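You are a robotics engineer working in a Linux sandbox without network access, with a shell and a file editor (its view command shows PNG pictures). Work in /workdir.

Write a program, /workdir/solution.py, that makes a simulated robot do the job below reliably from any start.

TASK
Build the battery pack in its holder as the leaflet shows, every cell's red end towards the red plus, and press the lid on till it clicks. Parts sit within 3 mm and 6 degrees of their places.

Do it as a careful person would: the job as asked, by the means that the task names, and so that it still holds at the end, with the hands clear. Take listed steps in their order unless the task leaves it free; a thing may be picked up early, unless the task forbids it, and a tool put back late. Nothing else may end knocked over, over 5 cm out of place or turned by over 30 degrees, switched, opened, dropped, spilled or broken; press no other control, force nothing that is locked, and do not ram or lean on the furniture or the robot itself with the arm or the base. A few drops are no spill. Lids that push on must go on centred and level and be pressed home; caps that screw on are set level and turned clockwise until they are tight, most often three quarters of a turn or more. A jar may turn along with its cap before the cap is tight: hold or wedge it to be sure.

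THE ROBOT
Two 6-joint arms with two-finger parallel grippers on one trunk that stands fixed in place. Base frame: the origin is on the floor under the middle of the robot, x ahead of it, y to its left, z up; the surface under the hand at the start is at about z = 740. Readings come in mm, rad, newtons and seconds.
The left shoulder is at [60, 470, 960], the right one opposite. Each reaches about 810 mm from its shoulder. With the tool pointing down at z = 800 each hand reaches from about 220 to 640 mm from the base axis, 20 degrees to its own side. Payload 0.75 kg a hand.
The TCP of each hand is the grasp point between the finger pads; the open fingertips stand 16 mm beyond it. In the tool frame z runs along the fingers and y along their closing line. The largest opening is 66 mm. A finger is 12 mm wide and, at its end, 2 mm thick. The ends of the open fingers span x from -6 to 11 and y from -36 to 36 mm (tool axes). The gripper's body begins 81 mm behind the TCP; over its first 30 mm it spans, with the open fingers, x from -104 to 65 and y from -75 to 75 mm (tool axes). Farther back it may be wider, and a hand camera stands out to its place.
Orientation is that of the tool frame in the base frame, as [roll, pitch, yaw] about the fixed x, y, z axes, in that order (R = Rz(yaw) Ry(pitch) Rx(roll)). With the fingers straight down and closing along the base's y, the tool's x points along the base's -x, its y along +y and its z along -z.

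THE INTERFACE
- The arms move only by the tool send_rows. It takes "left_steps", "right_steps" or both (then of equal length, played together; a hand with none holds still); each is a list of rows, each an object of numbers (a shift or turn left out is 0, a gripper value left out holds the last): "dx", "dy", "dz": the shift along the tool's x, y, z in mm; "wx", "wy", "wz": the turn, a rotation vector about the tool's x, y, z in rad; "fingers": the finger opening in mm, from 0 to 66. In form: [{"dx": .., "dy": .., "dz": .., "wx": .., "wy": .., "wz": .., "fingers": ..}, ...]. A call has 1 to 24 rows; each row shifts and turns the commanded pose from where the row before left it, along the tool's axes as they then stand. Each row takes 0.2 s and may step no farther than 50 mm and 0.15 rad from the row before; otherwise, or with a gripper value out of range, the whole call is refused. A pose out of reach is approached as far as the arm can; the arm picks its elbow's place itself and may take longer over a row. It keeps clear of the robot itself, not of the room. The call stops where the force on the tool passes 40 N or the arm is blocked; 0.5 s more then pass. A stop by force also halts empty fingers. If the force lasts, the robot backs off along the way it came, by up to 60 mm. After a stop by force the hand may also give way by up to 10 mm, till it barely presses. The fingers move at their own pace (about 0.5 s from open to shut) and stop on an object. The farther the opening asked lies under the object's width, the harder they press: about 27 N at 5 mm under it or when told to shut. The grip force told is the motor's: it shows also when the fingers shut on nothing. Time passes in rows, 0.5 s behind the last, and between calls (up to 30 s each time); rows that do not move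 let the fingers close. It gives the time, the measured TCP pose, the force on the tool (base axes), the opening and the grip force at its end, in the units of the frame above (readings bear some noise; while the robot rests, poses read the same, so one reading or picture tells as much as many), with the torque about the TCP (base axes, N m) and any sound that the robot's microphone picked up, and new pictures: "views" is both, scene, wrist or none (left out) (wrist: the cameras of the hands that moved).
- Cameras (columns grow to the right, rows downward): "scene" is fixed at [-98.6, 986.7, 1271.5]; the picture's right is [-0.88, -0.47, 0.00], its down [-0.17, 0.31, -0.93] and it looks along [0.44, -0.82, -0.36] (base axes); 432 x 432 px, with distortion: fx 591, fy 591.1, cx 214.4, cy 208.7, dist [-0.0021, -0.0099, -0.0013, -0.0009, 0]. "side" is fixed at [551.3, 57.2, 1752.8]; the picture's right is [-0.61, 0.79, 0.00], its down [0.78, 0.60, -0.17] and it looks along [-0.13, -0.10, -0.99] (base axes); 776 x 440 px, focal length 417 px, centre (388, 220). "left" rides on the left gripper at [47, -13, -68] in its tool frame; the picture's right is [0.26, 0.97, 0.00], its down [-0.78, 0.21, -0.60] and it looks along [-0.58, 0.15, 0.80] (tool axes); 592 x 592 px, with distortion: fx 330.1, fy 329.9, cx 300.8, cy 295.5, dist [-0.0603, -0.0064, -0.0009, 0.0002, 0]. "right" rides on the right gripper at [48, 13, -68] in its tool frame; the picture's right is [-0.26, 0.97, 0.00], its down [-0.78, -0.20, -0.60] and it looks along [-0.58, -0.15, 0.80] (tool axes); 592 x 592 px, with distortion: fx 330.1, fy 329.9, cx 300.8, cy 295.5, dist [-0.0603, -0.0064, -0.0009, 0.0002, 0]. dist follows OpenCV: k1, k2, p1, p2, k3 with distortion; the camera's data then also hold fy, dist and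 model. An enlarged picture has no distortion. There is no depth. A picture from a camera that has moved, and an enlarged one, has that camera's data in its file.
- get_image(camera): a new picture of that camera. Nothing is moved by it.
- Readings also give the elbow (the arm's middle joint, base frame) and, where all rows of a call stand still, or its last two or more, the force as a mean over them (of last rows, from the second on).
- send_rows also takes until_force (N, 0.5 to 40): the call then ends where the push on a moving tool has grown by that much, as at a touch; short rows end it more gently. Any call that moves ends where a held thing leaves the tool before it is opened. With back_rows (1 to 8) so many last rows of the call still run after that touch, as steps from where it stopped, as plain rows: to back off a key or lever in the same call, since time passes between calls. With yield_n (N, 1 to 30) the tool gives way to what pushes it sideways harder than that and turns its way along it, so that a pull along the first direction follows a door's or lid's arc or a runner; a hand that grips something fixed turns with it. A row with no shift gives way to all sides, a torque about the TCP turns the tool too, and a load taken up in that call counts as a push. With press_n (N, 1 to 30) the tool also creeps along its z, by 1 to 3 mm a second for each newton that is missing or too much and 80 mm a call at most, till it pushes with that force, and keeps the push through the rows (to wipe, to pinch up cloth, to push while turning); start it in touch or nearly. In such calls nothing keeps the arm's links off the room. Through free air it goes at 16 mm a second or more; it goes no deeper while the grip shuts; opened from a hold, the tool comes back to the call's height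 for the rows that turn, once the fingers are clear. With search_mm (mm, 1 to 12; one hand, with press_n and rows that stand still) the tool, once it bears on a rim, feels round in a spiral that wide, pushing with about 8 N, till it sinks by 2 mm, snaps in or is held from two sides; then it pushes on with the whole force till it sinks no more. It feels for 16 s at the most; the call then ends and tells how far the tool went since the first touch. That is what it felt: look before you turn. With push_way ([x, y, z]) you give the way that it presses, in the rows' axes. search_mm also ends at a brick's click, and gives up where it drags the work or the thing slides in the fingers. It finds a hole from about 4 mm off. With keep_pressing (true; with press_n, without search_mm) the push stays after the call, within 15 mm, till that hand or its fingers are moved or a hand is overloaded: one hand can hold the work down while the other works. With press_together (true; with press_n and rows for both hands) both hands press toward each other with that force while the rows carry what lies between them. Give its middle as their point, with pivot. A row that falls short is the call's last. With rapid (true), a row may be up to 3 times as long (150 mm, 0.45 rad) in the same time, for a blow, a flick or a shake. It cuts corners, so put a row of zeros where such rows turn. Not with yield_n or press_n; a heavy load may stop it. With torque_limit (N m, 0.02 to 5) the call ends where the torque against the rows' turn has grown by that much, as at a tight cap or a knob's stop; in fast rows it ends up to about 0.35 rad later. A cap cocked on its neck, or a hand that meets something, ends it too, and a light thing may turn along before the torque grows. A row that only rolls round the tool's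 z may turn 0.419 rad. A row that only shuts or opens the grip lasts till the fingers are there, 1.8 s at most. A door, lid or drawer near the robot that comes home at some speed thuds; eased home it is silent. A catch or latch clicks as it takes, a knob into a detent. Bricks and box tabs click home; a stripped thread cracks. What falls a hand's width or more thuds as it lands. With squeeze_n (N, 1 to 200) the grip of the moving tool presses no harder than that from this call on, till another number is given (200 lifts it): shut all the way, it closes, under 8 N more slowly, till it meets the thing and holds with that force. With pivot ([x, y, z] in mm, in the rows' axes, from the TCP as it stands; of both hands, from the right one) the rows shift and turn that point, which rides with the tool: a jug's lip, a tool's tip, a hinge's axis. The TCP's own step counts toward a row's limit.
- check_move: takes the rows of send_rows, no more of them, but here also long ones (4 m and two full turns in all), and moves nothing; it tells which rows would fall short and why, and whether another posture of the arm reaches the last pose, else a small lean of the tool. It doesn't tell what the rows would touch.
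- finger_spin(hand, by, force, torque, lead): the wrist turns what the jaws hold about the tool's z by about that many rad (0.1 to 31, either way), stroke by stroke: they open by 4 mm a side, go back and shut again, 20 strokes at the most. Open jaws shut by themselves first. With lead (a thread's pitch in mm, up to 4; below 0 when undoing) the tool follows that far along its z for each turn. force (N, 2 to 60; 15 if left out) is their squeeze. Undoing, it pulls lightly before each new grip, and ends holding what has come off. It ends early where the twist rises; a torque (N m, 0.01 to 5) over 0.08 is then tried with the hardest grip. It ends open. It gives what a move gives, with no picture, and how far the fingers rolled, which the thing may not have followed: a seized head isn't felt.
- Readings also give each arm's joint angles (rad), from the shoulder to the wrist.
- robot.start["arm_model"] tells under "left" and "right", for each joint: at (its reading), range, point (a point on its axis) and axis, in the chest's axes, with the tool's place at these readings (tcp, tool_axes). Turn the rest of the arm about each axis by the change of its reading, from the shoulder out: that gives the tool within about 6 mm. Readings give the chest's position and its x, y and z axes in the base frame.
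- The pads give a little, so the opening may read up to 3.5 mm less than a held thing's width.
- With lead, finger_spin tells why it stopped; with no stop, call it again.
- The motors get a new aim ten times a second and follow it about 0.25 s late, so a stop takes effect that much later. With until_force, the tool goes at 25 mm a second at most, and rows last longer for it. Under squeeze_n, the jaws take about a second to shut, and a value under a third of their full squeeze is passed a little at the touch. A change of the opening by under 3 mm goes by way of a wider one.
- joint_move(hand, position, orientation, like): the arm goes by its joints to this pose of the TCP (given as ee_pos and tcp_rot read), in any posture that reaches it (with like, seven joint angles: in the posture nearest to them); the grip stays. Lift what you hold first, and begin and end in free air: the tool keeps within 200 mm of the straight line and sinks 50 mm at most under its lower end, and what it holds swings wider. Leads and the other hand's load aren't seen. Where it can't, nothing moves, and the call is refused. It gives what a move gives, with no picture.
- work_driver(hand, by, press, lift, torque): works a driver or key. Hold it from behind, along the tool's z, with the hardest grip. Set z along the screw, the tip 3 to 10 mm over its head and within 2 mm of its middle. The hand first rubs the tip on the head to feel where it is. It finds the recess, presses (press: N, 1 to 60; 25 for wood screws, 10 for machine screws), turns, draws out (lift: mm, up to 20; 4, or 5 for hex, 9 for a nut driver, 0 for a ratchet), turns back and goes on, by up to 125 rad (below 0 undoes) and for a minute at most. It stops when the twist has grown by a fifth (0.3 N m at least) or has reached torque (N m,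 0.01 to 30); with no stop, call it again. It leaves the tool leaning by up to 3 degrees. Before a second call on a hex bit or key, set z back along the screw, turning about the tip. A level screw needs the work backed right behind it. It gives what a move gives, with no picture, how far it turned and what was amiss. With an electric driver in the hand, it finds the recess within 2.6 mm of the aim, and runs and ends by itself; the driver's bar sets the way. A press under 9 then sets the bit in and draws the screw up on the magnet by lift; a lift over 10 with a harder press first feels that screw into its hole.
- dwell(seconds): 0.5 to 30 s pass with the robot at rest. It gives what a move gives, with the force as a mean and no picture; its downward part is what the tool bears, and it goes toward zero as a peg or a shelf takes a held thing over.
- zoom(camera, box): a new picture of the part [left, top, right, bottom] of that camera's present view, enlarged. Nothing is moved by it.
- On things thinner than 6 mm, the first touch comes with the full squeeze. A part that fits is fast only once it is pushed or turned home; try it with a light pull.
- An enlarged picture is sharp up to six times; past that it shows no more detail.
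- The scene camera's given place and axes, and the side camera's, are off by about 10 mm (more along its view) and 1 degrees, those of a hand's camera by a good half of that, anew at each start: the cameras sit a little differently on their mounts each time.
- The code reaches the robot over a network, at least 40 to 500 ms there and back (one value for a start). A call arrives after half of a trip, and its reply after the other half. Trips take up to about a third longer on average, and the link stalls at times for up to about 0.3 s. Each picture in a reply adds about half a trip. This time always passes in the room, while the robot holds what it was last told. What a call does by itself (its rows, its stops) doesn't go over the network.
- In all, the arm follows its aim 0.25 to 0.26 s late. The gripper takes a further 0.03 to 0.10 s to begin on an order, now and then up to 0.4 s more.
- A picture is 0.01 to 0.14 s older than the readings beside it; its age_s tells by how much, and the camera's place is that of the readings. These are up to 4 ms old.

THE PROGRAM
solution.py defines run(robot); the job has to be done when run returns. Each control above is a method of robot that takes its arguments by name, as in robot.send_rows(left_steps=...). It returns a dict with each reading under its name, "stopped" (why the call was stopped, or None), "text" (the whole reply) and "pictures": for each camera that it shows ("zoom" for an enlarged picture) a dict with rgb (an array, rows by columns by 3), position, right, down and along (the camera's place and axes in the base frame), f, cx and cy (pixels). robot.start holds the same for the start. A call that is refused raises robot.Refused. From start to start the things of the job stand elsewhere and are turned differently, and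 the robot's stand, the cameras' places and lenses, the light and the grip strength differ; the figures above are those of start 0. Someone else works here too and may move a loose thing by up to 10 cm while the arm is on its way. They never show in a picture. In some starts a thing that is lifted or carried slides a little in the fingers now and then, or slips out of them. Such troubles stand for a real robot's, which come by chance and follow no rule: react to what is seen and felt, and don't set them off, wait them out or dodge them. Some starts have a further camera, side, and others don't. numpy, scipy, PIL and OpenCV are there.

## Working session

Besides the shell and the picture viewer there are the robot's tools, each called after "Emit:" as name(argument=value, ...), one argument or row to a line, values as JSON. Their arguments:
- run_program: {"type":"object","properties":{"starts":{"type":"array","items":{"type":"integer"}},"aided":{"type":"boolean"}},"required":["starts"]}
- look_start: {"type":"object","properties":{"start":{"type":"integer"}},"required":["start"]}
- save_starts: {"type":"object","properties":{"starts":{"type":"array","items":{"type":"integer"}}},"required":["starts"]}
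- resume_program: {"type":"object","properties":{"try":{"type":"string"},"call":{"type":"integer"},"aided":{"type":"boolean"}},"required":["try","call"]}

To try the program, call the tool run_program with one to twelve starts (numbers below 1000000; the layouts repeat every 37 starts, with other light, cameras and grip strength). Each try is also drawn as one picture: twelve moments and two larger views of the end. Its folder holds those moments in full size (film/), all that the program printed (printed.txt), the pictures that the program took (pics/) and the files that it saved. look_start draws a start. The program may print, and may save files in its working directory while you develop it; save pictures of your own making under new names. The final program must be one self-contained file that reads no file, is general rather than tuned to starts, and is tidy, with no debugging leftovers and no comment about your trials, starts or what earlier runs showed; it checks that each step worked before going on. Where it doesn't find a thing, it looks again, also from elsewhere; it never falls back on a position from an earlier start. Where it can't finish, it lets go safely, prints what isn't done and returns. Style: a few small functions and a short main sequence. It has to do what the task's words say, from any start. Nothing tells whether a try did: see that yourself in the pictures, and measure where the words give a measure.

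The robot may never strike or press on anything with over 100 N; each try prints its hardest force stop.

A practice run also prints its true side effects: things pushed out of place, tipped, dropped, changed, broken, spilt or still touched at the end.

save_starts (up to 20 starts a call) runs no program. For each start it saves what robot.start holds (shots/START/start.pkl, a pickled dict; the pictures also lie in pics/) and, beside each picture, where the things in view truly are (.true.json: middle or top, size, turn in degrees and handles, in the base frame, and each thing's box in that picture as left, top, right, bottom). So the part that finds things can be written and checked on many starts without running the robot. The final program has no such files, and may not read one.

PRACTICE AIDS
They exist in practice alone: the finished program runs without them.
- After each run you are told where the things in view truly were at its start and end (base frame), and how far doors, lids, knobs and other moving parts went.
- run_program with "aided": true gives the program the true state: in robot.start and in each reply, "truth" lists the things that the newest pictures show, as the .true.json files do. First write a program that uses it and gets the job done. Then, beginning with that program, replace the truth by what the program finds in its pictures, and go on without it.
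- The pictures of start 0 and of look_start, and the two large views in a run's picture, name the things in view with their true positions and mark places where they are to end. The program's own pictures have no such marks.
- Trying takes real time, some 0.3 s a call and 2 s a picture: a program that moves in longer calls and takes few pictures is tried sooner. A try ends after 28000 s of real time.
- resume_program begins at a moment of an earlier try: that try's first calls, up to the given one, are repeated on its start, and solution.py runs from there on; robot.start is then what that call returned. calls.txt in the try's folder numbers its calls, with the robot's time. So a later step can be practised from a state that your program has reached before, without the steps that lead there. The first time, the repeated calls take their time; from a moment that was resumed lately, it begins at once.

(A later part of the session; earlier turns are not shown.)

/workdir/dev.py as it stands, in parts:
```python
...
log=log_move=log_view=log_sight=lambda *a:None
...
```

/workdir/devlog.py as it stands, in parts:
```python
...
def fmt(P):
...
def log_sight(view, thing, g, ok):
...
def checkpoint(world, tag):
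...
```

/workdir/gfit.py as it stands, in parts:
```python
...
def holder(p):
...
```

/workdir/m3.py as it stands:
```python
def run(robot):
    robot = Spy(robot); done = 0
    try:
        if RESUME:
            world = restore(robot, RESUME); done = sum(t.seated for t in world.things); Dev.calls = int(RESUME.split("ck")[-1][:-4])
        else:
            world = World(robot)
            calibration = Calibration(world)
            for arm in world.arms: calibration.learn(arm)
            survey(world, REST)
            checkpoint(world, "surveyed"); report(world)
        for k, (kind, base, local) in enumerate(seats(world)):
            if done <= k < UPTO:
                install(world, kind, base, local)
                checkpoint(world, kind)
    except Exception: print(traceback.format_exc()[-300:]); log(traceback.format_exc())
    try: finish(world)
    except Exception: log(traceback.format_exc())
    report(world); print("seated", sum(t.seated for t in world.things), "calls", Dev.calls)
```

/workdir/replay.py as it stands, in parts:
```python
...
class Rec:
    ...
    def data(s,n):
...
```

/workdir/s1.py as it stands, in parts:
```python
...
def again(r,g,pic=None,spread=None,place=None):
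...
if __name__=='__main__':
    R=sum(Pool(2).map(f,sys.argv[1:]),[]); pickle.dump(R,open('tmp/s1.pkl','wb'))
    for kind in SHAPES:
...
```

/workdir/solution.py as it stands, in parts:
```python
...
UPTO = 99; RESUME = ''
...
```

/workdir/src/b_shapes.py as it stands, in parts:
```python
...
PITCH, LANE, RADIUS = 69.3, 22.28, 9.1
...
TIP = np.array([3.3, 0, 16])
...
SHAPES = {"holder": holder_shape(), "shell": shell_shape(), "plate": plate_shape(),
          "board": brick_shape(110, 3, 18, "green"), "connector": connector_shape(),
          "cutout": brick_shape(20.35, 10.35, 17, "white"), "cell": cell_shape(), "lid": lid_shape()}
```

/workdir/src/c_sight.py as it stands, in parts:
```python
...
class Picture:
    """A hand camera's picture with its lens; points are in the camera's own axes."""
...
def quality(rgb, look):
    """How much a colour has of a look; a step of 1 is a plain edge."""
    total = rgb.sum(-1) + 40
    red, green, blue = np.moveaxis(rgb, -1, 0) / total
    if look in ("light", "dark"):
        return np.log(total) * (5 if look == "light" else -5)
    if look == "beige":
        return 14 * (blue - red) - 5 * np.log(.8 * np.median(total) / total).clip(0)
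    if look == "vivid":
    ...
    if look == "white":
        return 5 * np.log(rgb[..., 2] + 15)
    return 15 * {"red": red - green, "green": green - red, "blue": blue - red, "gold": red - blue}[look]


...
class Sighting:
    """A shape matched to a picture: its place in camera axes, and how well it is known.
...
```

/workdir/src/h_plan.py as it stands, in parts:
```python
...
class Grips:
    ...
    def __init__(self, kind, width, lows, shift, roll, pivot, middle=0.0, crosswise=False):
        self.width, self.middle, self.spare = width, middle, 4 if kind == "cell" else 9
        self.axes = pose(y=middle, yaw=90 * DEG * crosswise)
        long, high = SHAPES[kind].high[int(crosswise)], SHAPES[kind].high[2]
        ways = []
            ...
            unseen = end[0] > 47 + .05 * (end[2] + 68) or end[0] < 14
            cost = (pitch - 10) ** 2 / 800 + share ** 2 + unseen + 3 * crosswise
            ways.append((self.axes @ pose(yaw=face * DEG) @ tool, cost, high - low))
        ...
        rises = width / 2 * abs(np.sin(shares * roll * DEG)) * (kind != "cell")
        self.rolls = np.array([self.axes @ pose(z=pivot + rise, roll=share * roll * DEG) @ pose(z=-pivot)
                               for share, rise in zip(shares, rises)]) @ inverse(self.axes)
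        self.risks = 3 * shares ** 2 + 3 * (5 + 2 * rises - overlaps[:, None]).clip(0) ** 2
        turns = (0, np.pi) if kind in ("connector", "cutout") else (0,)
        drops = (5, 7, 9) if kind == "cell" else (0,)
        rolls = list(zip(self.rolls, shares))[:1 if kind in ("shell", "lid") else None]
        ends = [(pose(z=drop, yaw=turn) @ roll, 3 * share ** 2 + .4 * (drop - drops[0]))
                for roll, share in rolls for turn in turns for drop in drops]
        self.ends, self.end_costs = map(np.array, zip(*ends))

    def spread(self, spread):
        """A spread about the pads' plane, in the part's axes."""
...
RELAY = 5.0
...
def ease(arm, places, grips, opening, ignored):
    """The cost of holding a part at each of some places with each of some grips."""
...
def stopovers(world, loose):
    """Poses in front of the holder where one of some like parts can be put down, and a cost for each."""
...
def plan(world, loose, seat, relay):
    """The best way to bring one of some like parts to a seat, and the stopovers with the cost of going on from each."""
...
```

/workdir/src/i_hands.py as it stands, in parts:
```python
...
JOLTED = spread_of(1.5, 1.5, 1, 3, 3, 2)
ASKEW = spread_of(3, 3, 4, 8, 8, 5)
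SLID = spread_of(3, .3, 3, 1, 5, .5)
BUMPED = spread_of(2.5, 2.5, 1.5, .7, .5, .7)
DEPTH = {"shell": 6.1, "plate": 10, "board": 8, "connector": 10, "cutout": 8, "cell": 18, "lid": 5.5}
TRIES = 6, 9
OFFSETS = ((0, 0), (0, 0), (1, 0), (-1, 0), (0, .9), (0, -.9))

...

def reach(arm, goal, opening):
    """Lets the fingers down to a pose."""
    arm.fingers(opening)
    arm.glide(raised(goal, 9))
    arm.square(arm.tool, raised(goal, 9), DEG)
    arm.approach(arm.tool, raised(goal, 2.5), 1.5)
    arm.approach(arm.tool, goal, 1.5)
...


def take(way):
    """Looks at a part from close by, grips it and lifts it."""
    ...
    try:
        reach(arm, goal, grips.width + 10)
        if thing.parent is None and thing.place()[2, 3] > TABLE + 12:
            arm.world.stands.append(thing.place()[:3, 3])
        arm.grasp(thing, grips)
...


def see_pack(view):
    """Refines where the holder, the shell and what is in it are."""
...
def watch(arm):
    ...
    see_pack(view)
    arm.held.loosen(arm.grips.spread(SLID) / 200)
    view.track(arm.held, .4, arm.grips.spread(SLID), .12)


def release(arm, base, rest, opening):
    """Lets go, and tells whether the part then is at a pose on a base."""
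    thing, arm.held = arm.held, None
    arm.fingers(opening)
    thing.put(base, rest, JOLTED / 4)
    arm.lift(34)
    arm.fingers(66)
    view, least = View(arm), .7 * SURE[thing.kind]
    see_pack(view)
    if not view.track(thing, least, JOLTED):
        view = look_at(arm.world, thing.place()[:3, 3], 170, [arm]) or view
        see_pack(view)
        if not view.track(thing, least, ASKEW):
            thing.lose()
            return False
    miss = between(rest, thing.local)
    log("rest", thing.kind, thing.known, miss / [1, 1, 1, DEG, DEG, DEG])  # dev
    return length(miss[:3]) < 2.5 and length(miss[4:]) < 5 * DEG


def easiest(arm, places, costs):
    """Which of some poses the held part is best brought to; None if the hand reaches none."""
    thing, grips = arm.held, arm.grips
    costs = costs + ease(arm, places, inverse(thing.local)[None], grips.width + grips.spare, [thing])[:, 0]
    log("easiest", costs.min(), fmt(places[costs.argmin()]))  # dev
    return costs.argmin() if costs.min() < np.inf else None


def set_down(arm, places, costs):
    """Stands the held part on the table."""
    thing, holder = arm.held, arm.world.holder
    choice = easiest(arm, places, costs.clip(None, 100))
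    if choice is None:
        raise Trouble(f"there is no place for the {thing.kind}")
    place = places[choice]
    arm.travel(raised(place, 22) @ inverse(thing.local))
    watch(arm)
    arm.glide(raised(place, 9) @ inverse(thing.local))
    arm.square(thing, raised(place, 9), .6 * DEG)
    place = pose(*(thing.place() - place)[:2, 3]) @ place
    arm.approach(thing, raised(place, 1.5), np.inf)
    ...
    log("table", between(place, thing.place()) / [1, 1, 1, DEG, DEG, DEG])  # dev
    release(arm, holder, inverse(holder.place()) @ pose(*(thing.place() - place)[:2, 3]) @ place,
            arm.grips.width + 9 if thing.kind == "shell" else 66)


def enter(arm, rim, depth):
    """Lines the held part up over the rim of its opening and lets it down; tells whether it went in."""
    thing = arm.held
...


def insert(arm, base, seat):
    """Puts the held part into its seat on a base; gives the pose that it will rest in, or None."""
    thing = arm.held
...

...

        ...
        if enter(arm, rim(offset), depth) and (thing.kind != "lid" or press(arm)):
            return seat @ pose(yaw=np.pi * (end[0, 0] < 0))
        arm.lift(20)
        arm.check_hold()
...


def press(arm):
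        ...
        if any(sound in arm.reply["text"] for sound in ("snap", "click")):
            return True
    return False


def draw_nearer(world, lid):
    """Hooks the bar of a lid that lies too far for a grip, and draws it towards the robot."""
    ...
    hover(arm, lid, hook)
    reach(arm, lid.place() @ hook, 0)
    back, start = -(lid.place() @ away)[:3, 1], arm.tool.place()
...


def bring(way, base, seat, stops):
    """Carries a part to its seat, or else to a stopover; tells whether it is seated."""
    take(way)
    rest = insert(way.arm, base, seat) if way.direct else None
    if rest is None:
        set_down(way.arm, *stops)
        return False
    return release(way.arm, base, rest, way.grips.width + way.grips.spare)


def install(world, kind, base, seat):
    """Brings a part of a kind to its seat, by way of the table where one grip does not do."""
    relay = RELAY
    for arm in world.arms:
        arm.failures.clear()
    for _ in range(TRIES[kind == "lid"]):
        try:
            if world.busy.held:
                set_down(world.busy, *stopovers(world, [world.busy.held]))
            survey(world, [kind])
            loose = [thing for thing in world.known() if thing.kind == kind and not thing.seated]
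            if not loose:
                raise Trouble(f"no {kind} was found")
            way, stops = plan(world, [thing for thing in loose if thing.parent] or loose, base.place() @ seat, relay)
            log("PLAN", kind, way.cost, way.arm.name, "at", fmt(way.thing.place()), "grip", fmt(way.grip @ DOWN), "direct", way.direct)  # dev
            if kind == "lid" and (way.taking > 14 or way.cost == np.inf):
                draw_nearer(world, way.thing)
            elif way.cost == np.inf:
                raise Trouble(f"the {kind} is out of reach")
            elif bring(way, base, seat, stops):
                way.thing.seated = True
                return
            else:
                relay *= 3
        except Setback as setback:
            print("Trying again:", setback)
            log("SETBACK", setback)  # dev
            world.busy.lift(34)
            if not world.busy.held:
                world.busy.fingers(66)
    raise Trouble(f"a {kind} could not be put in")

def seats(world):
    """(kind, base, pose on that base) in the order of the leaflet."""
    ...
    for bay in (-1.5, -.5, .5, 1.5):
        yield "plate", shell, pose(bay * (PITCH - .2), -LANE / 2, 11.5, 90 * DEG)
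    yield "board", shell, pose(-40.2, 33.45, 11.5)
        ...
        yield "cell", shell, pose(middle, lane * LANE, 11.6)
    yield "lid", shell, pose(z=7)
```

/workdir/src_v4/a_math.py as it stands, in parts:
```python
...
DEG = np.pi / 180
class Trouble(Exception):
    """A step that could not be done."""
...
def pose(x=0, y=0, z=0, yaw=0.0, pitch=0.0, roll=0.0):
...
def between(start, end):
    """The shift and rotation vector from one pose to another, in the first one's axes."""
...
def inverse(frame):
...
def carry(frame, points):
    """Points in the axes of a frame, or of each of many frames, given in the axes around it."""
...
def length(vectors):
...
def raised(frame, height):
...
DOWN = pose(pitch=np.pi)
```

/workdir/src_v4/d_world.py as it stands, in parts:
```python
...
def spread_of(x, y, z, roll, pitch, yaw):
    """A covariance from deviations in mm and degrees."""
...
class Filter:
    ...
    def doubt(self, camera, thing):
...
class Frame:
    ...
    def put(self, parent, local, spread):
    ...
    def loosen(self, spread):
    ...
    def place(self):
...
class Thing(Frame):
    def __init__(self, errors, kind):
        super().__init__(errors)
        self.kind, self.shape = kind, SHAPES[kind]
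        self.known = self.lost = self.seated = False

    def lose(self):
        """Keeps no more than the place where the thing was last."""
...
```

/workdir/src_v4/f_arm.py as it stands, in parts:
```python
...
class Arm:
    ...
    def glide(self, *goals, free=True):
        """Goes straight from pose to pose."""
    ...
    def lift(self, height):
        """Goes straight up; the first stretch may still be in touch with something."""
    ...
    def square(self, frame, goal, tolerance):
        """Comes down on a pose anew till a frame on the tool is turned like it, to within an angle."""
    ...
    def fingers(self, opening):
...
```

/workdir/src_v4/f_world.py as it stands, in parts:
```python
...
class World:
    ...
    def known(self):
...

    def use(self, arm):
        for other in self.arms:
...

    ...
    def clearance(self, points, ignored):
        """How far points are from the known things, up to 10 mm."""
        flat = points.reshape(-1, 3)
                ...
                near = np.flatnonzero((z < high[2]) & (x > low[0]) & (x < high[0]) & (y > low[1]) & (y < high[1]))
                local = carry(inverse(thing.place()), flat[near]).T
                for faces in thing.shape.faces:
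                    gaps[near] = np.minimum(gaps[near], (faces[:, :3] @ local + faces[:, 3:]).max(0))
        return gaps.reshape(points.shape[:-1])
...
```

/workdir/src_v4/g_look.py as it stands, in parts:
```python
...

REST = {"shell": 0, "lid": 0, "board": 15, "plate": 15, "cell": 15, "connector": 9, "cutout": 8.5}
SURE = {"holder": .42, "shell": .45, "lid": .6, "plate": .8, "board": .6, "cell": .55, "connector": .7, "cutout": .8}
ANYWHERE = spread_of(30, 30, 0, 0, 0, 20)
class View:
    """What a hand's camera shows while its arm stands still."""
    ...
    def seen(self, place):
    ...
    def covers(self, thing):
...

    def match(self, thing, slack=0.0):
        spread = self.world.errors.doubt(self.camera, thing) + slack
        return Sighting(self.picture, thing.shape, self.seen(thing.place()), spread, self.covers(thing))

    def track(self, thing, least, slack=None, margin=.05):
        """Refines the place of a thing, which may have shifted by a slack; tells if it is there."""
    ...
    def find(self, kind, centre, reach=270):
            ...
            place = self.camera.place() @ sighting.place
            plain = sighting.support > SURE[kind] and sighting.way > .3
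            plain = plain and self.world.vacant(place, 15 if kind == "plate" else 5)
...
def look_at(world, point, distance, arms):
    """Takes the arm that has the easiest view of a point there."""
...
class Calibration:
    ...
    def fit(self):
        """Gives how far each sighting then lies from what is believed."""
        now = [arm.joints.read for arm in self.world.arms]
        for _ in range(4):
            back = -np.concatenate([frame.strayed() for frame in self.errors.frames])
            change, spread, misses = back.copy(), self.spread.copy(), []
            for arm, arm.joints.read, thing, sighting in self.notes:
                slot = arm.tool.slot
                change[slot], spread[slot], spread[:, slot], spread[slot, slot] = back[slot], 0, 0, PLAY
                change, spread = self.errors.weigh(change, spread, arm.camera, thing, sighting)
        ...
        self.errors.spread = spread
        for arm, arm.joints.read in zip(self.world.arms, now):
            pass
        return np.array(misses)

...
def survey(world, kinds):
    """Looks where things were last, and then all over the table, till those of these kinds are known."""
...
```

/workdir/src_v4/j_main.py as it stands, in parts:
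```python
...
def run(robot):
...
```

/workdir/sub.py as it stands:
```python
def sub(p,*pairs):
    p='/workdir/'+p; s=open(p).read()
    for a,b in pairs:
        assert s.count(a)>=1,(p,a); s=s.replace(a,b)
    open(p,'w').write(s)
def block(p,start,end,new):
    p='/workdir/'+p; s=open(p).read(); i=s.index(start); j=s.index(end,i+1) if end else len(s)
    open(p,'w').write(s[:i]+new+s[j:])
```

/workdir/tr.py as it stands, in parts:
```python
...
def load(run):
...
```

```bash
cd /workdir && cat dev.py tr.py | head -40; cat > b4.py <<'E'
# supports in the view after a release: true seat, and seats that are wrong by a propped pose
from s1 import *
TIGHT=spread_of(.9,.9,.3,1.5,.5,1.2)
DEP={"shell": 6.1, "plate": 10, "board": 8, "connector": 10, "cutout": 8, "cell": 18, "lid": 5.5}
def g1(run):
    r=Rec(run); out=[]; last=None; tab=False; todo=[]
    for l in open(f'runs/{run}/log.txt'):
        w=l.split()
        if len(w)>1 and w[1]=='table': tab=True
        if len(w)>1 and w[1]=='PLAN': tab=False
        if len(w)>2 and w[1]=='rest' and not tab: todo.append((int(w[0][1:-1]),w[2],l))
    for n,kind,l in todo:
        G=[g for g in r.S if g['n']==n and g['kind']==kind]
        if not G: continue
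        g=G[-1]; miss=np.array([float(x) for x in re.findall(r'-?[\d.]+(?:e-?\d+)?',l.split('True')[-1].split('False')[-1])])*[1,1,1,DEG,DEG,DEG]
        P=g['args'][0]; pic=Picture(r.data(n)); h=SHAPES[kind].high[0]; d=DEP[kind]/2
        s=again(r,g,pic,TIGHT,P); loose=again(r,g,pic,spread_of(3,3,4,8,8,5),P)
        bad=[again(r,g,pic,TIGHT,P@inverse(pose(z=k*d,pitch=sg*k*d/h))).support for k in(1,.6) for sg in(1,-1)]
        out.append((run[-2:],n,kind,s.support,s.amount,loose.support,length(between(P,loose.place)[:3]),bad))
    return out
R=sum(Pool(2).map(g1,[os.path.basename(d) for d in sorted(glob.glob('runs/022_start*')+glob.glob('runs/021_start*'))]),[])
pickle.dump(R,open('tmp/b4.pkl','wb'))
for kind in DEP:
    X=[x for x in R if x[2]==kind]
    if not X: continue
    q=(0,.05,.25,.5,.75,.95,1)
    print(kind,len(X),'true',np.quantile([x[3] for x in X],q),'amount',np.quantile([x[4] for x in X],(0,.5)))
    print('   propped',np.quantile([b for x in X for b in x[7][:2]],q),' half',np.quantile([b for x in X for b in x[7][2:]],q))
    print('   loose gain',np.quantile([x[5]-x[3] for x in X],q),'off',np.quantile([x[6] for x in X],q))
E
time python b4.py
```

```text
import glob,pickle,sys,time
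log=log_move=log_view=log_sight=lambda *a:None
for f in sorted(glob.glob('/workdir/src/*.py')): exec(compile(open(f).read(),f,'exec'))
from mont import mont
np.set_printoptions(precision=2,suppress=True,linewidth=170)
def draw(pic,S,s=2,gain=1.3,crop=True,pad=25):
    im=cv2.resize(np.clip(pic.rgb[...,::-1]*gain,0,255).astype('u1'),None,fx=s,fy=s,interpolation=cv2.INTER_CUBIC);B=[]
    for g in S:
        if g is None or not hasattr(g,'strokes'): continue
        k=g.strokes;sh=k.slopes@g.twist;t,d=k.pull(sh,.8)
        for m,sp,n,h,w in zip(k.middle,k.span,k.inward,sh,d):
            a,b=[(((m+n*h+e*sp)+.5)*s-.5)*8 for e in(-.3,.3)];B.append(a/8)
            cv2.line(im,tuple(int(x) for x in a),tuple(int(x) for x in b),(0,255,0) if w>.5 else (0,255,255) if w>.2 else (0,0,255),1,cv2.LINE_AA,3)
    if crop and B:
        lo=np.maximum(np.min(B,0)-pad*s,0).astype(int);hi=(np.max(B,0)+pad*s).astype(int);im=im[lo[1]:hi[1],lo[0]:hi[0]]
    return im
# tr.py run n [name]: truth at a view
import sys,pickle,numpy as np
def load(run):
    T={};f=open(f'/workdir/runs/{run}/truth.pkl','rb')
    while True:
        try:n,t=pickle.load(f);T[n]=t
        except EOFError:return T
if __name__=='__main__':
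    T=load(sys.argv[1]);n=min(T,key=lambda v:abs(v-int(sys.argv[2])))
    for t in T[n]:
        if len(sys.argv)<4 or any(k in t['name'] for k in sys.argv[3:]): print(n,t['name'],t.get('centre'),'yaw',t.get('yaw'),'tilt',t.get('tilt'))multiprocessing.pool.RemoteTraceback: 
"""
Traceback (most recent call last):
  File "/workdir/b4.py", line 6, in g1
    r=Rec(run); out=[]; last=None; tab=False; todo=[]
  File "/workdir/replay.py", line 7, in __init__
    s.run=run; s.views={}; s.S=show.sights(run)
                               ~~~~~~~~~~~^^^^^
  File "/workdir/show.py", line 5, in sights
    S=[];f=open(f'/workdir/runs/{run}/sights.pkl','rb')
           ~~~~^^^^^^^^^^^^^^^^^^^^^^^^^^^^^^^^^^^^^^^^
FileNotFoundError: [Errno 2] No such file or directory: '/workdir/runs/021_start32/sights.pkl'
"""

The above exception was the direct cause of the following exception:

Traceback (most recent call last):
  File "/workdir/b4.py", line 21, in <module>
    R=sum(Pool(2).map(g1,[os.path.basename(d) for d in sorted(glob.glob('runs/022_start*')+glob.glob('runs/021_start*'))]),[])
          ~~~~~~~~~~~^^^^^^^^^^^^^^^^^^^^^^^^^^^^^^^^^^^^^^^^^^^^^^^^^^^^^^^^^^^^^^^^^^^^^^^^^^^^^^^^^^^^^^^^^^^^^^^^^^^^^
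FileNotFoundError: [Errno 2] No such file or directory: '/workdir/runs/021_start32/sights.pkl'

real	0m25.007s
user	0m43.271s
sys	0m0.711s
```

```bash
cd /workdir && sed -i "s/+glob.glob('runs\/021_start\*')//" b4.py && time python b4.py; df -h /workdir | tail -1; du -sh runs
```

```text
shell 12 true [0.54 0.55 0.6  0.73 0.77 0.79 0.8 ] amount [385.24 448.7 ]
   propped [0.38 0.41 0.47 0.5  0.57 0.61 0.62]  half [0.49 0.49 0.56 0.71 0.77 0.79 0.79]
   loose gain [-0. -0. -0.  0.  0.  0.  0.] off [0.87 0.91 0.99 1.05 1.17 1.7  1.84]
plate 47 true [0.87 0.89 0.94 0.95 0.96 0.97 0.98] amount [21.99 27.5 ]
   propped [0.79 0.86 0.89 0.89 0.94 0.98 0.98]  half [0.79 0.87 0.88 0.89 0.9  0.95 0.97]
   loose gain [0.01 0.01 0.02 0.03 0.03 0.06 0.12] off [0.33 0.66 0.88 1.16 1.28 1.53 2.73]
board 11 true [0.55 0.57 0.62 0.65 0.8  0.84 0.84] amount [40.08 44.23]
   propped [0.52 0.53 0.58 0.64 0.76 0.79 0.82]  half [0.52 0.54 0.59 0.64 0.77 0.8  0.84]
   loose gain [-0.01 -0.    0.    0.    0.01  0.03  0.04] off [0.29 0.47 0.66 0.79 1.83 2.49 2.83]
connector 12 true [0.7  0.7  0.84 0.9  0.92 0.95 0.95] amount [56.31 66.59]
   propped [0.34 0.35 0.37 0.42 0.51 0.61 0.8 ]  half [0.4  0.43 0.5  0.56 0.68 0.79 0.89]
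   loose gain [0.01 0.01 0.01 0.02 0.03 0.06 0.08] off [0.24 0.69 1.16 1.44 2.99 4.5  4.97]
cutout 11 true [0.93 0.95 0.97 0.97 0.98 0.99 0.99] amount [11.1  12.93]
   propped [0.41 0.47 0.54 0.62 0.68 0.75 0.77]  half [0.53 0.55 0.77 0.79 0.82 0.88 0.95]
   loose gain [-0.   -0.    0.01  0.02  0.02  0.02  0.02] off [0.27 0.68 1.16 1.34 1.5  1.65 1.66]
cell 66 true [0.45 0.53 0.69 0.77 0.82 0.85 0.91] amount [16.27 30.1 ]
   propped [0.01 0.02 0.16 0.33 0.52 0.66 0.78]  half [0.02 0.1  0.34 0.42 0.52 0.66 0.76]
   loose gain [-0.28 -0.13 -0.01  0.    0.02  0.11  0.17] off [0.34 0.56 1.15 2.33 3.6  6.49 8.94]
lid 5 true [0.75 0.76 0.79 0.81 0.83 0.85 0.85] amount [111.99 133.83]
   propped [0.64 0.65 0.69 0.8  0.82 0.83 0.83]  half [0.72 0.72 0.77 0.81 0.82 0.85 0.85]
   loose gain [-0.   -0.   -0.    0.01  0.01  0.02  0.02] off [0.21 0.44 1.34 1.46 1.48 1.64 1.68]
/dev/vda        252G  6.2G   75G   8% /
4.4G	runs
real	0m25.011s
user	0m43.335s
sys	0m0.554s
```

```bash
cd /workdir && cp -r src src_v5 && cat > e2.py <<'E'
from sub import *
sub('src/c_sight.py',('''    return 15 * {"red": red - green, "green": green - red, "blue": blue - red, "gold": red - blue}[look]''',
'''    if look == "green":
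        return 15 * (green - red).clip(.01)
    return 15 * {"red": red - green, "blue": blue - red, "gold": red - blue}[look]'''))
sub('src/d_world.py',('''        self.kind, self.shape = kind, SHAPES[kind]
''','''        self.kind, self.shape, self.seat = kind, SHAPES[kind], None
'''))
sub('src/f_world.py',('''        """How far points are from the known things, up to 10 mm."""''','''        """How far points are from the known things, up to 10 mm. The cutout topples at a touch, so it counts as larger."""'''),
('''                local = carry(inverse(thing.place()), flat[near]).T
''','''                local, margin = carry(inverse(thing.place()), flat[near]).T, 2.5 * (thing.kind == "cutout")
'''),('faces[:, 3:]).max(0))','faces[:, 3:]).max(0) - margin)'),
('''    def use(self, arm):''','''    def loose(self, kinds):
        return [thing for thing in self.known() if thing.kind in kinds and not thing.seated]

    def use(self, arm):'''))
sub('src/g_look.py',('''"board": 15, "plate": 15,''','''"plate": 15, "board": 15,'''),
('''    def match(self, thing, slack=0.0):
        spread = self.world.errors.doubt(self.camera, thing) + slack
        return Sighting(self.picture, thing.shape, self.seen(thing.place()), spread, self.covers(thing))''',
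'''    def match(self, thing, slack=0.0, shift=np.eye(4)):
        spread = self.world.errors.doubt(self.camera, thing) + slack
        return Sighting(self.picture, thing.shape, self.seen(thing.place() @ shift), spread, self.covers(thing))'''),
('''plain = sighting.support > SURE[kind] and sighting.way > .3''','''plain = sighting.support > SURE[kind] and sighting.amount > 4 and sighting.way > .3'''),
('''        now = [arm.joints.read for arm in self.world.arms]
''','''        now = {arm: arm.joints.read for arm in self.world.arms}
'''),
('''            for arm, arm.joints.read, thing, sighting in self.notes:
                slot = arm.tool.slot
''','''            for arm, read, thing, sighting in self.notes:
                arm.joints.read, slot = read, arm.tool.slot
'''),
('''        for arm, arm.joints.read in zip(self.world.arms, now):
            pass
''','''        for arm, read in now.items():
            arm.joints.read = read
'''))
sub('src/h_plan.py',('(pitch - 10) ** 2 / 800','(pitch - 20) ** 2 / 700'),
('''        self.width, self.middle, self.spare = width, middle, 4 if kind == "cell" else 9
''','''        self.width, self.spare = width, 4 if kind == "cell" else 9
'''),
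('''        self.rolls = np.array([self.axes @ pose(z=pivot + rise, roll=share * roll * DEG) @ pose(z=-pivot)
                               for share, rise in zip(shares, rises)]) @ inverse(self.axes)
''','''        self.rolls, leans = (np.array([self.axes @ pose(z=height + rise, roll=share * roll * DEG) @ pose(z=-height)
                                       for share, rise in zip(shares, rises)]) @ inverse(self.axes)
                             for height in (pivot, 0 if kind == "cell" else SHAPES[kind].low[2]))
'''),
('''list(zip(self.rolls, shares))''','''list(zip(leans, shares))'''),
('''        self.ends, self.end_costs = map(np.array, zip(*ends))
''','''        self.ends, self.end_costs = map(np.array, zip(*ends))
        self.slid = self.spread(spread_of(1 if kind == "lid" else 3, .3, 3, 1, 5, .5))
'''))
sub('src/i_hands.py',('''SLID = spread_of(3, .3, 3, 1, 5, .5)
''','''RESTING = spread_of(.9, .9, .3, 1.5, .5, 1.2)
'''),('''OFFSETS = ((0, 0), (0, 0), (1, 0), (-1, 0), (0, .9), (0, -.9))''','''OFFSETS = ((0, 0), (.7, 0), (-.7, 0), (0, 0), (1.4, 0), (-1.4, 0), (0, .9), (0, -.9))
PLAIN = {kind: .7 * least for kind, least in SURE.items()} | {"connector": .77, "cutout": .65}'''),
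('''def reach(arm, goal, opening):
    """Lets the fingers down to a pose."""
    arm.fingers(opening)
    arm.glide(raised(goal, 9))
    arm.square(arm.tool, raised(goal, 9), DEG)
''','''def reach(arm, thing, grip, opening):
    """Lines the fingers up over a part, and lets them down to a grip on it."""
    goal = thing.place() @ grip
    above = raised(goal, carry(thing.place(), thing.shape.corners)[:, 2].max() - carry(goal, TIP)[2] + 7)
    arm.fingers(opening)
    arm.glide(above)
    arm.square(arm.tool, above, DEG)
'''),
('''    try:
        reach(arm, goal, grips.width + 10)
''','''    openings = grips.width + np.array([10] if thing.kind == "cell" else [10, 14, 18])
    tightness = [ease(arm, thing.place()[None], grip[None], each + 6, [thing]).item() for each in openings]
    try:
        reach(arm, thing, grip, openings[(tightness - .01 * openings).argmin()])
'''),
('''    arm.held.loosen(arm.grips.spread(SLID) / 200)
    view.track(arm.held, .4, arm.grips.spread(SLID), .12)''','''    arm.held.loosen(arm.grips.slid / 200)
    view.track(arm.held, .4, arm.grips.slid, .12)'''),
('reach(arm, lid.place() @ hook, 0)','reach(arm, lid, hook, 0)'),
('''    release(arm, holder, inverse(holder.place()) @ pose(*(thing.place() - place)[:2, 3]) @ place,
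            arm.grips.width + 9 if thing.kind == "shell" else 66)
''','''    release(arm, holder, inverse(holder.place()) @ pose(*(thing.place() - place)[:2, 3]) @ place,
            arm.grips.width + 9 if thing.kind == "shell" else 66)
    if not any(view.track(thing, .7 * SURE[thing.kind], JOLTED) for view in views_of(arm, [thing])):
        thing.lose()
'''),
('''; gives the pose that it will rest in, or None."""''','''; tells whether it went in."""'''),
('''    if choice is None:
        return None
    end =''','''    if choice is None:
        return False
    end ='''),
('''            return seat @ pose(yaw=np.pi * (end[0, 0] < 0))
''','''            return True
'''),('''inverse(thing.local))
    return None
''','''inverse(thing.local))
    return False
'''),
('-LANE / 2, 11.5, 90 * DEG','.4 - LANE / 2, 11.5, 90 * DEG'),
('''    yield "lid", shell, pose(z=7)
''',''))
block('src/i_hands.py','def release(','def easiest(','''def release(arm, base, rest, opening):
    """Lets go of the held part, which should then be at a pose on a base."""
    thing, arm.held = arm.held, None
    arm.fingers(opening)
    thing.put(base, rest, JOLTED / 4)
    arm.lift(34)
    arm.fingers(66)


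def views_of(arm, things):
    """The present view, and then views from other sides of whichever thing is first in a list."""
    other, = set(arm.world.arms) - {arm}
    for looker, distance in ((arm, None), (arm, 170), (other, 170), (other, 220), (arm, 220)):
        if view := look_at(arm.world, things[0].place()[:3, 3], distance, [looker]) if distance else View(arm):
            see_pack(view)
            yield view


def see_seat(view, thing):
    """The sighting of a thing in its seat, or caught askew there if that shows clearly better."""
    thing.put(*thing.seat, RESTING)
    upright, prop = view.match(thing), DEPTH[thing.kind] / 2
    if upright.support > .77:
        return upright
    tips = [pose(z=prop * abs(side), pitch=side * prop / thing.shape.high[0]) for side in (-1, 0, 1)]
    tips += [pose(z=4, roll=roll * DEG) for roll in (-90, -45, 45, 90) if thing.kind in ("connector", "cutout")]
    askew = max((view.match(thing, ASKEW, tip) for tip in tips), key=lambda sighting: sighting.support)
    return askew if askew.support > upright.support + .12 else upright


def misplaced(arm, things):
    """Those of some things that no view shows in their seats; they are then known where they lie, or lost."""
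    things, guesses = list(things), {}
    for view in views_of(arm, things):
        for thing in list(things):
            sighting = see_seat(view, thing)
            shift, corners = inverse(view.seen(thing.place())) @ sighting.place, thing.shape.corners
            near = length(carry(shift, corners) - corners).max() < 5
            thing.known = thing.seated = near and sighting.support > PLAIN[thing.kind] and sighting.amount > 6
            log_sight(view, thing, sighting, thing.seated); log("rest", thing.kind, thing.seated, between(np.eye(4), shift) / [1, 1, 1, DEG, DEG, DEG])  # dev
            if thing.seated:
                view.track(thing, PLAIN[thing.kind])
                things.remove(thing)
            elif not near and sighting.support > guesses.get(thing, (SURE[thing.kind],))[0]:
                guesses[thing] = sighting.support, thing.local @ shift
        if not things:
            break
    for thing in things:
        thing.lose()
        if thing in guesses:
            thing.put(thing.seat[0], guesses[thing][1], JOLTED)
            thing.known = True
    return things


''')
block('src/i_hands.py','def bring(','def seats(','''def bring(way, base, seat, stops):
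    """Carries a part to its seat, or else to a stopover."""
    take(way)
    if way.direct and insert(way.arm, base, seat):
        release(way.arm, base, seat, way.grips.width + way.grips.spare)
    else:
        set_down(way.arm, *stops)


def filled(world, kind, base, seat):
    """Whether a part that was last by a seat is seen to be in it."""
    for thing in world.things:
        if thing.kind == kind and (thing.known or thing.lost) and not thing.seated:
            if thing.distance((base.place() @ seat)[:3, 3]) < 10:
                thing.seat = base, seat
                return not misplaced(world.busy, [thing])
    return False


def at_hand(world, kind):
    """The loose parts of a kind. Where none is found, another part may have been taken for it."""
    survey(world, [kind])
    if not world.loose([kind]):
        for thing in world.loose(REST):
            thing.lose()
        survey(world, REST)
    if not world.loose([kind]):
        raise Trouble(f"no {kind} was found")
    return [thing for thing in world.loose([kind]) if thing.parent] or world.loose([kind])


def install(world, kind, base, seat):
    """Brings a part of a kind to its seat, by way of the table where one grip does not do."""
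    relay = RELAY
    for arm in world.arms:
        arm.failures.clear()
    for _ in range(TRIES[kind == "lid"]):
        try:
            if world.busy.held:
                set_down(world.busy, *stopovers(world, [world.busy.held]))
            way, stops = plan(world, at_hand(world, kind), base.place() @ seat, relay)
            log("PLAN", kind, way.cost, way.arm.name, "at", fmt(way.thing.place()), "grip", fmt(way.grip @ DOWN), "direct", way.direct)  # dev
            if kind == "lid" and (way.taking > 14 or way.cost == np.inf):
                draw_nearer(world, way.thing)
            elif way.cost == np.inf:
                raise Trouble(f"the {kind} is out of reach")
            else:
                bring(way, base, seat, stops)
                relay *= 3
        except Setback as setback:
            print("Trying again:", setback)
            log("SETBACK", setback)  # dev
            world.busy.lift(34)
            if not world.busy.held:
                world.busy.fingers(66)
        if not world.busy.held and filled(world, kind, base, seat):
            return
    raise Trouble(f"a {kind} could not be put in")


''')
sub('src/j_main.py',('''        install(world, kind, base, seat)
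''','''        install(world, kind, base, seat)
    for thing in misplaced(world.busy, world.things[3:]):
        install(world, thing.kind, *thing.seat)
    install(world, "lid", world.shell, pose(z=7))
'''))
sub('m3.py',('''                checkpoint(world, kind)
''','''                checkpoint(world, kind)
        if UPTO > 17:
            log("INSPECT")
            for thing in misplaced(world.busy, world.things[3:]): install(world, thing.kind, *thing.seat)
            install(world, "lid", world.shell, pose(z=7)); checkpoint(world, "lid")
'''))
E
python e2.py && ./mk.sh m3.py && cat mock2.py && time python s1.py 022_start56 022_start44 022_start51 022_start39 022_start62 022_start67 | grep -E "board|cell|cutout|connector"
```

```text
# whole job on the offline plant, with perfect sight
from lays import *
import dev,plant,traceback
from multiprocessing import Pool
class Bot:
    Refused=Exception
    def __init__(s,seed):
        s.p={n:plant.Plant(seed,n,read_tool(R.start,n)) for n in SIDES}; s.open={n:66. for n in SIDES}; s.width=0; s.calls=0; s.low=1e9; s.far=0
    def send_rows(s,**k):
        n=next(n for n in SIDES if n+'_steps' in k); s.calls+=1; s.p[n].trace=[]; r=s.p[n].send_rows(**k)
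        for row in k[n+'_steps']:
            assert length([row.get(a,0) for a in ROW[:3]])<=50 and length([row.get(a,0) for a in ROW[3:]])<=.15
            if 'fingers' in row: s.open[n]=row["fingers"] or s.width
        r[n+'_opening']=s.open[n]; r[n+'_force']=r[n+'_moment']=0; r['stopped']=None; r['text']='click' if 'press_n' in k else ''
        s.far=np.maximum(s.far,np.maximum(LOWEST-np.array(s.p[n].trace),np.array(s.p[n].trace)-HIGHEST).max(0))
        return r
class FakeView:
    def __init__(s,arm): s.world=arm.world
    def track(s,*a): return True
    def moved(s,*a): return False
    def match(s,*a): return type("S",(),dict(amount=50))
def f(seed):
    w=layout(seed); b=Bot(seed); out=[]; w.bare=[t.place()[:3,3] for t in w.things if t.kind in('connector','cutout','cell')]
    for a in w.arms: a.robot=b
    def lg(*a):
        if a[0]=='PLAN': out.append('%s%.0f%s%s'%(a[1][:2] if a[1] not in('plate','cell') else '',a[2],a[3][0],'' if a[-1] else '*'))
        if a[0]=='HOOK': out.append('hook%.0f'%a[1]); w.lid.local=pose(-25)@w.lid.local
    def sv(w,kinds):
        for t in w.things: t.known=True
    dev.log=lg; dev.View=FakeView; dev.survey=sv; dev.fmt=lambda P:''
    g0=Arm.grasp
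    def gr(a,t,g): b.width=g.width; g0(a,t,g)
    Arm.grasp=gr
    try:
        for kind,base,local in seats(w):
            install(w,kind,base,local)
    except Trouble as e: out.append(str(e))
    Arm.grasp=g0
    return '%d (%d,%d) '%(seed,*w.holder.place()[:2,3])+' '.join(out)+' calls %d over %s'%(b.calls,b.far)
for l in Pool(2).imap(f,[int(a) for a in sys.argv[1:]] or range(37)): print(l,flush=True)
board find ok 7 old [0.62 0.63 0.66 0.68 0.69] new [0.29 0.47 0.65 0.71 0.72] moved>1mm 2
board find no 36 old [0.04 0.16 0.29 0.49 0.59] new [0.04 0.14 0.22 0.46 0.62] moved>1mm 12
board held 12 old [0.51 0.55 0.64 0.75 0.76] new [0.54 0.61 0.67 0.75 0.75] moved>1mm 0
board track 20 old [0.49 0.56 0.65 0.73 0.82] new [0.57 0.59 0.72 0.8  0.82] moved>1mm 2
connector find ok 6 old [0.78 0.82 0.89 0.95 0.96] new [0.79 0.8  0.86 0.91 0.91] moved>1mm 0
connector find no 32 old [0.07 0.08 0.18 0.48 0.67] new [0.03 0.04 0.13 0.21 0.25] moved>1mm 22
connector held 16 old [0.7  0.72 0.82 0.91 0.96] new [0.87 0.88 0.91 0.93 0.96] moved>1mm 0
connector track 7 old [0.66 0.69 0.82 0.95 0.95] new [0.91 0.92 0.95 0.97 0.98] moved>1mm 0
cutout find ok 7 old [0.86 0.86 0.9  0.98 1.  ] new [0.5  0.78 0.99 1.   1.  ] moved>1mm 1
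cutout find no 31 old [0.08 0.35 0.49 0.67 0.78] new [0.08 0.35 0.52 0.7  0.94] moved>1mm 5
cutout held 2 old [0.87 0.87 0.89 0.9  0.9 ] new [0.98 0.98 0.98 0.98 0.98] moved>1mm 0
cutout track 1 old [0.72 0.72 0.72 0.72 0.72] new [0.79 0.79 0.79 0.79 0.79] moved>1mm 0
cell find ok 54 old [0.62 0.67 0.81 0.9  0.92] new [0.61 0.67 0.81 0.89 0.92] moved>1mm 0
cell find no 127 old [0.01 0.04 0.17 0.4  0.88] new [0.01 0.03 0.13 0.31 0.88] moved>1mm 32
real	0m46.780s
user	1m10.853s
sys	0m0.901s
```

```bash
cd /workdir && python - <<'E'
from sub import *
sub('src/i_hands.py',('thing.known = thing.seated = near and sighting.support > PLAIN[thing.kind] and sighting.amount > 6','''thing.seated = near and sighting.support > PLAIN[thing.kind] and sighting.amount > 6'''),
('''    thing.put(*thing.seat, RESTING)
''','''    thing.put(*thing.seat, RESTING)
    thing.known = True
'''))
import pickle,numpy as np
R=pickle.load(open('tmp/s1.pkl','rb'))
for x in R:
    if x[4] and x[2] in('cutout','board') and max(x[6],x[7])>(.7 if x[2]=='cutout' else .5): print(x[0][-2:],x[1],x[2],x[3],'%.2f %.2f/%.1f'%x[6:9])
E
for s in 44 51; do grep -E "cutout" runs/022_start$s/log.txt | head -12 | cut -c1-120; done
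```

```text
56 60 board True 0.63 0.29/11.2
56 60 board True 0.62 0.59/16.2
56 60 cutout True 1.00 1.00/2.0
56 60 cutout True 0.89 0.99/6.0
44 53 cutout True 0.86 0.50/3.5
44 56 board True 0.65 0.65/21.1
51 55 cutout True 0.96 0.96/2.0
51 55 cutout False 0.62 0.70/6.0
51 59 board True 0.66 0.65/21.9
39 54 board False 0.51 0.29/10.2
39 58 board True 0.69 0.72/21.0
39 58 cutout False 0.78 0.79/4.6
39 62 cutout False 0.71 0.81/5.4
39 64 cutout True 0.90 0.99/5.7
62 72 board True 0.67 0.70/22.1
62 72 cutout True 0.93 1.00/5.5
67 59 board False 0.59 0.60/21.9
67 59 cutout False 0.68 0.94/6.0
67 61 board False 0.59 0.52/9.8
67 61 cutout True 0.86 0.99/5.4
67 64 board False 0.59 0.62/22.7
67 68 board True 0.66 0.62/20.6
[53]   see cutout 0.86/3 way 1.0 (269.9 -120.3 748.5 | 0.0 -0.0 -90.6) 
[53]   NOT cutout 0.51/6 way 1.0 (461.0 -127.5 748.5 | -0.0 -0.0 -2.8) 
[53]   NOT cutout 0.46/5 way 1.0 (401.5 -223.0 748.5 | 0.0 0.0 -91.9) 
[72] cutout True False (269.9 -120.0 748.5 | 0.0 -0.0 -90.9) 
[379] PLAN cutout 3.52 right at (270.5 -120.5 748.5 | -0.0 -0.0 -91.1) grip (12.9 0.0 16.4 | 0.0 35.0 0.0) direct True
[382]   NOT cutout 0.08/13 way 9.0 (270.9 -120.3 748.5 | 0.0 -0.0 -91.6) [-0.21  0.33  0.04  0.   -0.   -0.51]
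[382] LOST cutout (270.5 -120.5 748.5 | -0.0 -0.0 -91.1)
[382] SETBACK the cutout is no longer where it was
[387]   NOT cutout 0.39/6 way 1.0 (398.1 -231.2 748.5 | -0.0 0.0 -91.9) 
[387]   NOT cutout 0.37/7 way 1.0 (174.1 -139.2 748.5 | 0.0 -0.0 -82.4) 
[387]   NOT cutout 0.35/5 way 1.0 (396.8 -261.3 748.5 | 0.0 0.0 -91.3) 
[389]   NOT cutout 0.57/6 way 1.0 (459.5 -128.4 748.5 | 0.0 0.0 177.8) 
[55]   see cutout 0.96/2 way 1.0 (679.2 117.6 748.4 | 0.0 0.0 -94.1) 
[55]   NOT cutout 0.62/6 way 1.0 (605.4 2.4 748.6 | 0.0 -0.0 -89.7) 
[55]   NOT cutout 0.44/5 way 1.0 (400.5 -138.0 748.5 | 0.0 0.0 -107.2) 
[75] cutout True False (679.2 117.6 748.5 | -0.0 0.0 -96.6) 
[502] PLAN cutout 24.43 left at (679.6 117.6 748.5 | -0.0 0.0 -96.6) grip (-4.6 -11.9 12.8 | 19.3 33.5 -79.1) direct Fal
[507]   NOT cutout 0.29/13 way 9.0 (680.7 115.7 748.3 | 0.0 0.0 -97.0) [ 1.78  1.35 -0.18  0.02  0.   -0.39]
[507] LOST cutout (679.6 117.6 748.5 | -0.0 0.0 -96.6)
[507] SETBACK the cutout is no longer where it was
[512]   NOT cutout 0.51/4 way 1.0 (656.4 -113.6 748.4 | -0.0 -0.0 -92.9) 
[512]   NOT cutout 0.46/4 way 1.0 (664.9 -45.7 748.4 | -0.0 -0.0 -91.4) 
[512]   NOT cutout 0.41/6 way 1.0 (677.6 58.9 748.5 | 0.0 -0.0 -100.0) 
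[514]   see cutout 0.92/6 way 1.0 (431.1 269.9 748.6 | -0.0 0.0 -179.3) 
```

```bash
cd /workdir && python - <<'E'
from sub import *
sub('src/g_look.py',('"board": .6, "cell": .55, "connector": .7, "cutout": .8}','"board": .55, "cell": .55, "connector": .7, "cutout": .87}'))
sub('mock2.py',("dev.fmt=lambda P:''\n","dev.fmt=lambda P:''\n    def mis(arm,things):\n        for t in things: t.seated=True\n    dev.misplaced=mis\n"),
("            install(w,kind,base,local)\n","            install(w,kind,base,local)\n        install(w,'lid',w.shell,pose(z=7))\n"),
("' calls %d over %s'%(b.calls,b.far)","' calls %d over %.2f'%(b.calls,b.far.max())"),
("        if a[0]=='HOOK'","        if a[0]=='easiest' and abs(a[1])>8: out.append('(e%.0f)'%a[1])\n        if a[0]=='HOOK'"))
E
./mk.sh m3.py; time python mock2.py
```

```text
0 (509,-9) sh3r 0l 2l 6l 6l* 1r bo2l co7l* co2r cu7l* cu1r 5r 3r 4r 8r* 2l 5r 2r 8r* 2l 4r 2r li15l* li3r calls 660 over 0.07
1 (559,44) sh14l* sh5l 0l 2l 5l 7l* 2r bo4l co9l cu12l* cu6r 8r* 2l 10r* 4l 10r 9r* 3l 10r* 4l 11r* 3r 10r* 3l 14r* 4l 18r* 3r li5l calls 789 over 0.00
2 (559,40) sh4l 1l 2l 5l 7l* 1r bo4l co9l (e15) cu20l* cu6r (e8) 7r* 2l 10r* 4l 8r 8r* 3l 9r* 4l 8r 8r* 2l 11r* 4l 11r* 3r li24l* (e10) li4l calls 769 over 0.08
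3 (508,-109) sh2r 3l 7l* 1r 6l* 1r 7l* 1r bo8l* bo2r co6l* co1r cu6r 1r 1r 2r 3r 2r 1r 3r 2r 3r li14l* li2r calls 628 over 0.00
4 (559,93) sh3l 1l 2l 3l 8l bo2l co11l (e13) cu8l 4l 5l 10r (e8) 8r* 2l 9r* 3l 10r* 4l 8r* 2l 9r* 2l 11r* 3l li4l calls 639 over 0.00
5 (558,42) sh4l 0l 2l 4l 7l* 1r bo4l co20l* (e8) co7r cu11l* cu5r 8r* 2l 10r* 4l 9r (e8) 8r* 3l 10r* 4l 10r* 3r 10r* 3l 12r* 4l 14r* 3r li21l* (e9) li4l calls 786 over 0.07
6 (510,38) sh2l 0l 1l 3l 6l* 1r bo1l co10l cu7l 6r* 1l 7r* 2l 4r 8r* 2l 8r 4r 8r* 2l 9r 8r liinfl hook-3 li7l calls 618 over 0.00
7 (509,40) sh3l 0l 1l 4l 7l* 1r bo1l co4l cu7l 6r* 1l 6r 3r 8r* 2l 8r* 2l 4r 8r* 2l 9r* 2l 7r li9l calls 682 over 0.00
8 (509,90) sh2l 1l 1l 3l 8l* 2r bo1l co4l cu3l 2l 3l 5r 8r* 1l 8r* 2l 8r 8r* 2l 8r* 1l 10r* 3l li3l calls 633 over 0.00
9 (459,-60) sh2r 1l 4l 7l* 1r 7l* 1r bo2l co7l* co0r cu7l* cu1r 1r 0r 2r 2r 1r 1r 3r 2r 1r li5l calls 605 over 0.00
10 (459,-10) sh3l 1l 2l 5l 6l* 1r bo1l co4l cu7l* cu1r 2r 1r 3r 3r 2r 1r 4r 2r 1r li3l calls 561 over 0.00
11 (460,-60) sh2r 1l 4l 7l* 1r 7l* 1r bo2l co7l* co1r cu6r 1r 1r 2r 2r 1r 1r 2r 1r 2r liinfl hook-5 li12l calls 560 over 0.07
12 (459,40) sh2l 0l 1l 3l 7l* 1r bo1l co2l cu5l 4l 2r 3r 7r 4r 2r 8r* 2l 5r 2r li3l calls 558 over 0.00
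13 (510,-10) sh3r 0l 2l 7l 6l* 1r bo3l co7l* co2r cu7l* cu1r 6r 3r 3r 5r 3r 2r 8r* 2l 4r 2r li16l* li3r calls 620 over 0.07
14 (558,91) sh2l 1l 1l 4l 9l bo3l co6l cu7l 5l 8r* 2l 11r (e8) 9r* 2l 9r* 2l 10r* 4l 9r* 3l 11r* 3l 13r* 4l li36l* (e28) li6l calls 745 over 0.07
15 (457,-59) sh2r 1l 4l 7l* 1r 7l* 1r bo2l co6r cu7l* cu1r 1r 0r 2r 2r 1r 1r 3r 2r 1r li12l* li2r calls 632 over 0.00
16 (509,-10) sh11r 1l 3l 7l 6l* 1r bo2l co7l* co2r cu7l* cu1r 5r 3r 3r 7r 4r 2r 8r* 2l 4r 3r li3l calls 610 over 0.00
Still running in the background as job /tmp/bash_jobs.1000/b5390068f999 (pid 9554).
```

```bash
kill -- -$(cat /tmp/bash_jobs.1000/b5390068f999/pid); cd /workdir; python - <<'E'
import json,glob
for s in range(37):
    T=[]
    for f in glob.glob(f'shots/{s}/pics/*.true.json')+glob.glob(f'shots/{s}/*.true.json'):
        d=json.load(open(f)); T+= d if isinstance(d,list) else d.get('things',[])
    p=[t for t in T if 'leaflet' in t['name'] or 'holder' in t['name']]
    print(s,[(t['name'][:6],t.get('centre')) for t in p][:1],end='; ')
E
tail -n +18 /tmp/bash_jobs.1000/b5390068f999/stdout | cut -c1-150; cat lays.py | head -20
```

```text
0 []; 1 []; 2 []; 3 []; 4 []; 5 []; 6 []; 7 []; 8 []; 9 []; 10 []; 11 []; 12 []; 13 []; 14 []; 15 []; 16 []; 17 []; 18 []; 19 []; 20 []; 21 []; 22 []; 23 []; 24 []; 25 []; 26 []; 27 []; 28 []; 29 []; 30 []; 31 []; 32 []; 33 []; 34 []; 35 []; 36 []; 17 (459,40) sh2l 0l 1l 2l 7l bo1l co2l cu3l 3l 2r 3r 6r 4r 2r 8r* 2l 4r 2r li8l calls 521 over 0.00
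import os; os.environ['OMP_NUM_THREADS']=os.environ['OPENBLAS_NUM_THREADS']='1'
from dev import *
class R: start=pickle.load(open('/workdir/shots/0/start.pkl','rb'))
LAY=pickle.load(open('/workdir/lay.pkl','rb'))
KIND={'shell':'shell','plate':'plate','board':'board','connector':'connector','cutout':'cutout','cell':'cell'}
def layout(s):
    L=LAY[s]; w=World(R); hx,hy=L['holder']; w.holder.local=pose(hx+5,hy,740,-90*DEG); w.holder.known=True
    cells=[]
    for t in L['things']:
        kind=t['name'].split()[-1]
        if kind not in KIND: continue
        th=next(x for x in w.things if x.kind==kind and not x.known); x,y,z=t['centre']
        th.put(None,pose(x,y,740+REST[kind],(t['yaw']+90*(kind=='plate'))*DEG),0); th.known=True
        if kind=='cell': cells.append(th)
    if len(cells)==8:
        th=w.things[-1]; th.put(None,cells[6].local.copy(),0); th.local[:3,3]+=(cells[6].local[:3,3]-cells[0].local[:3,3])/3; th.known=True
    if L['lid']: w.lid.put(None,pose(*L['lid'][:2],740,L['lid'][2]*DEG),0); w.lid.known=True
    return w
```

```bash
cd /workdir; python - <<'E'
import pickle
L=pickle.load(open('lay.pkl','rb'))
print('; '.join('%d (%d,%d)'%(s,*L[s]['holder']) for s in range(37)))
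E
```

```text
0 (504,-9); 1 (554,44); 2 (554,40); 3 (503,-109); 4 (554,93); 5 (553,42); 6 (505,38); 7 (504,40); 8 (504,90); 9 (454,-60); 10 (454,-10); 11 (455,-60); 12 (454,40); 13 (505,-10); 14 (553,91); 15 (452,-59); 16 (504,-10); 17 (454,40); 18 (504,90); 19 (455,61); 20 (504,-111); 21 (455,40); 22 (504,-10); 23 (453,-104); 24 (456,-110); 25 (504,-62); 26 (452,-8); 27 (457,-56); 28 (456,-114); 29 (506,-8); 30 (454,39); 31 (452,-11); 32 (504,-112); 33 (554,-60); 34 (504,88); 35 (502,-10); 36 (454,40)
```

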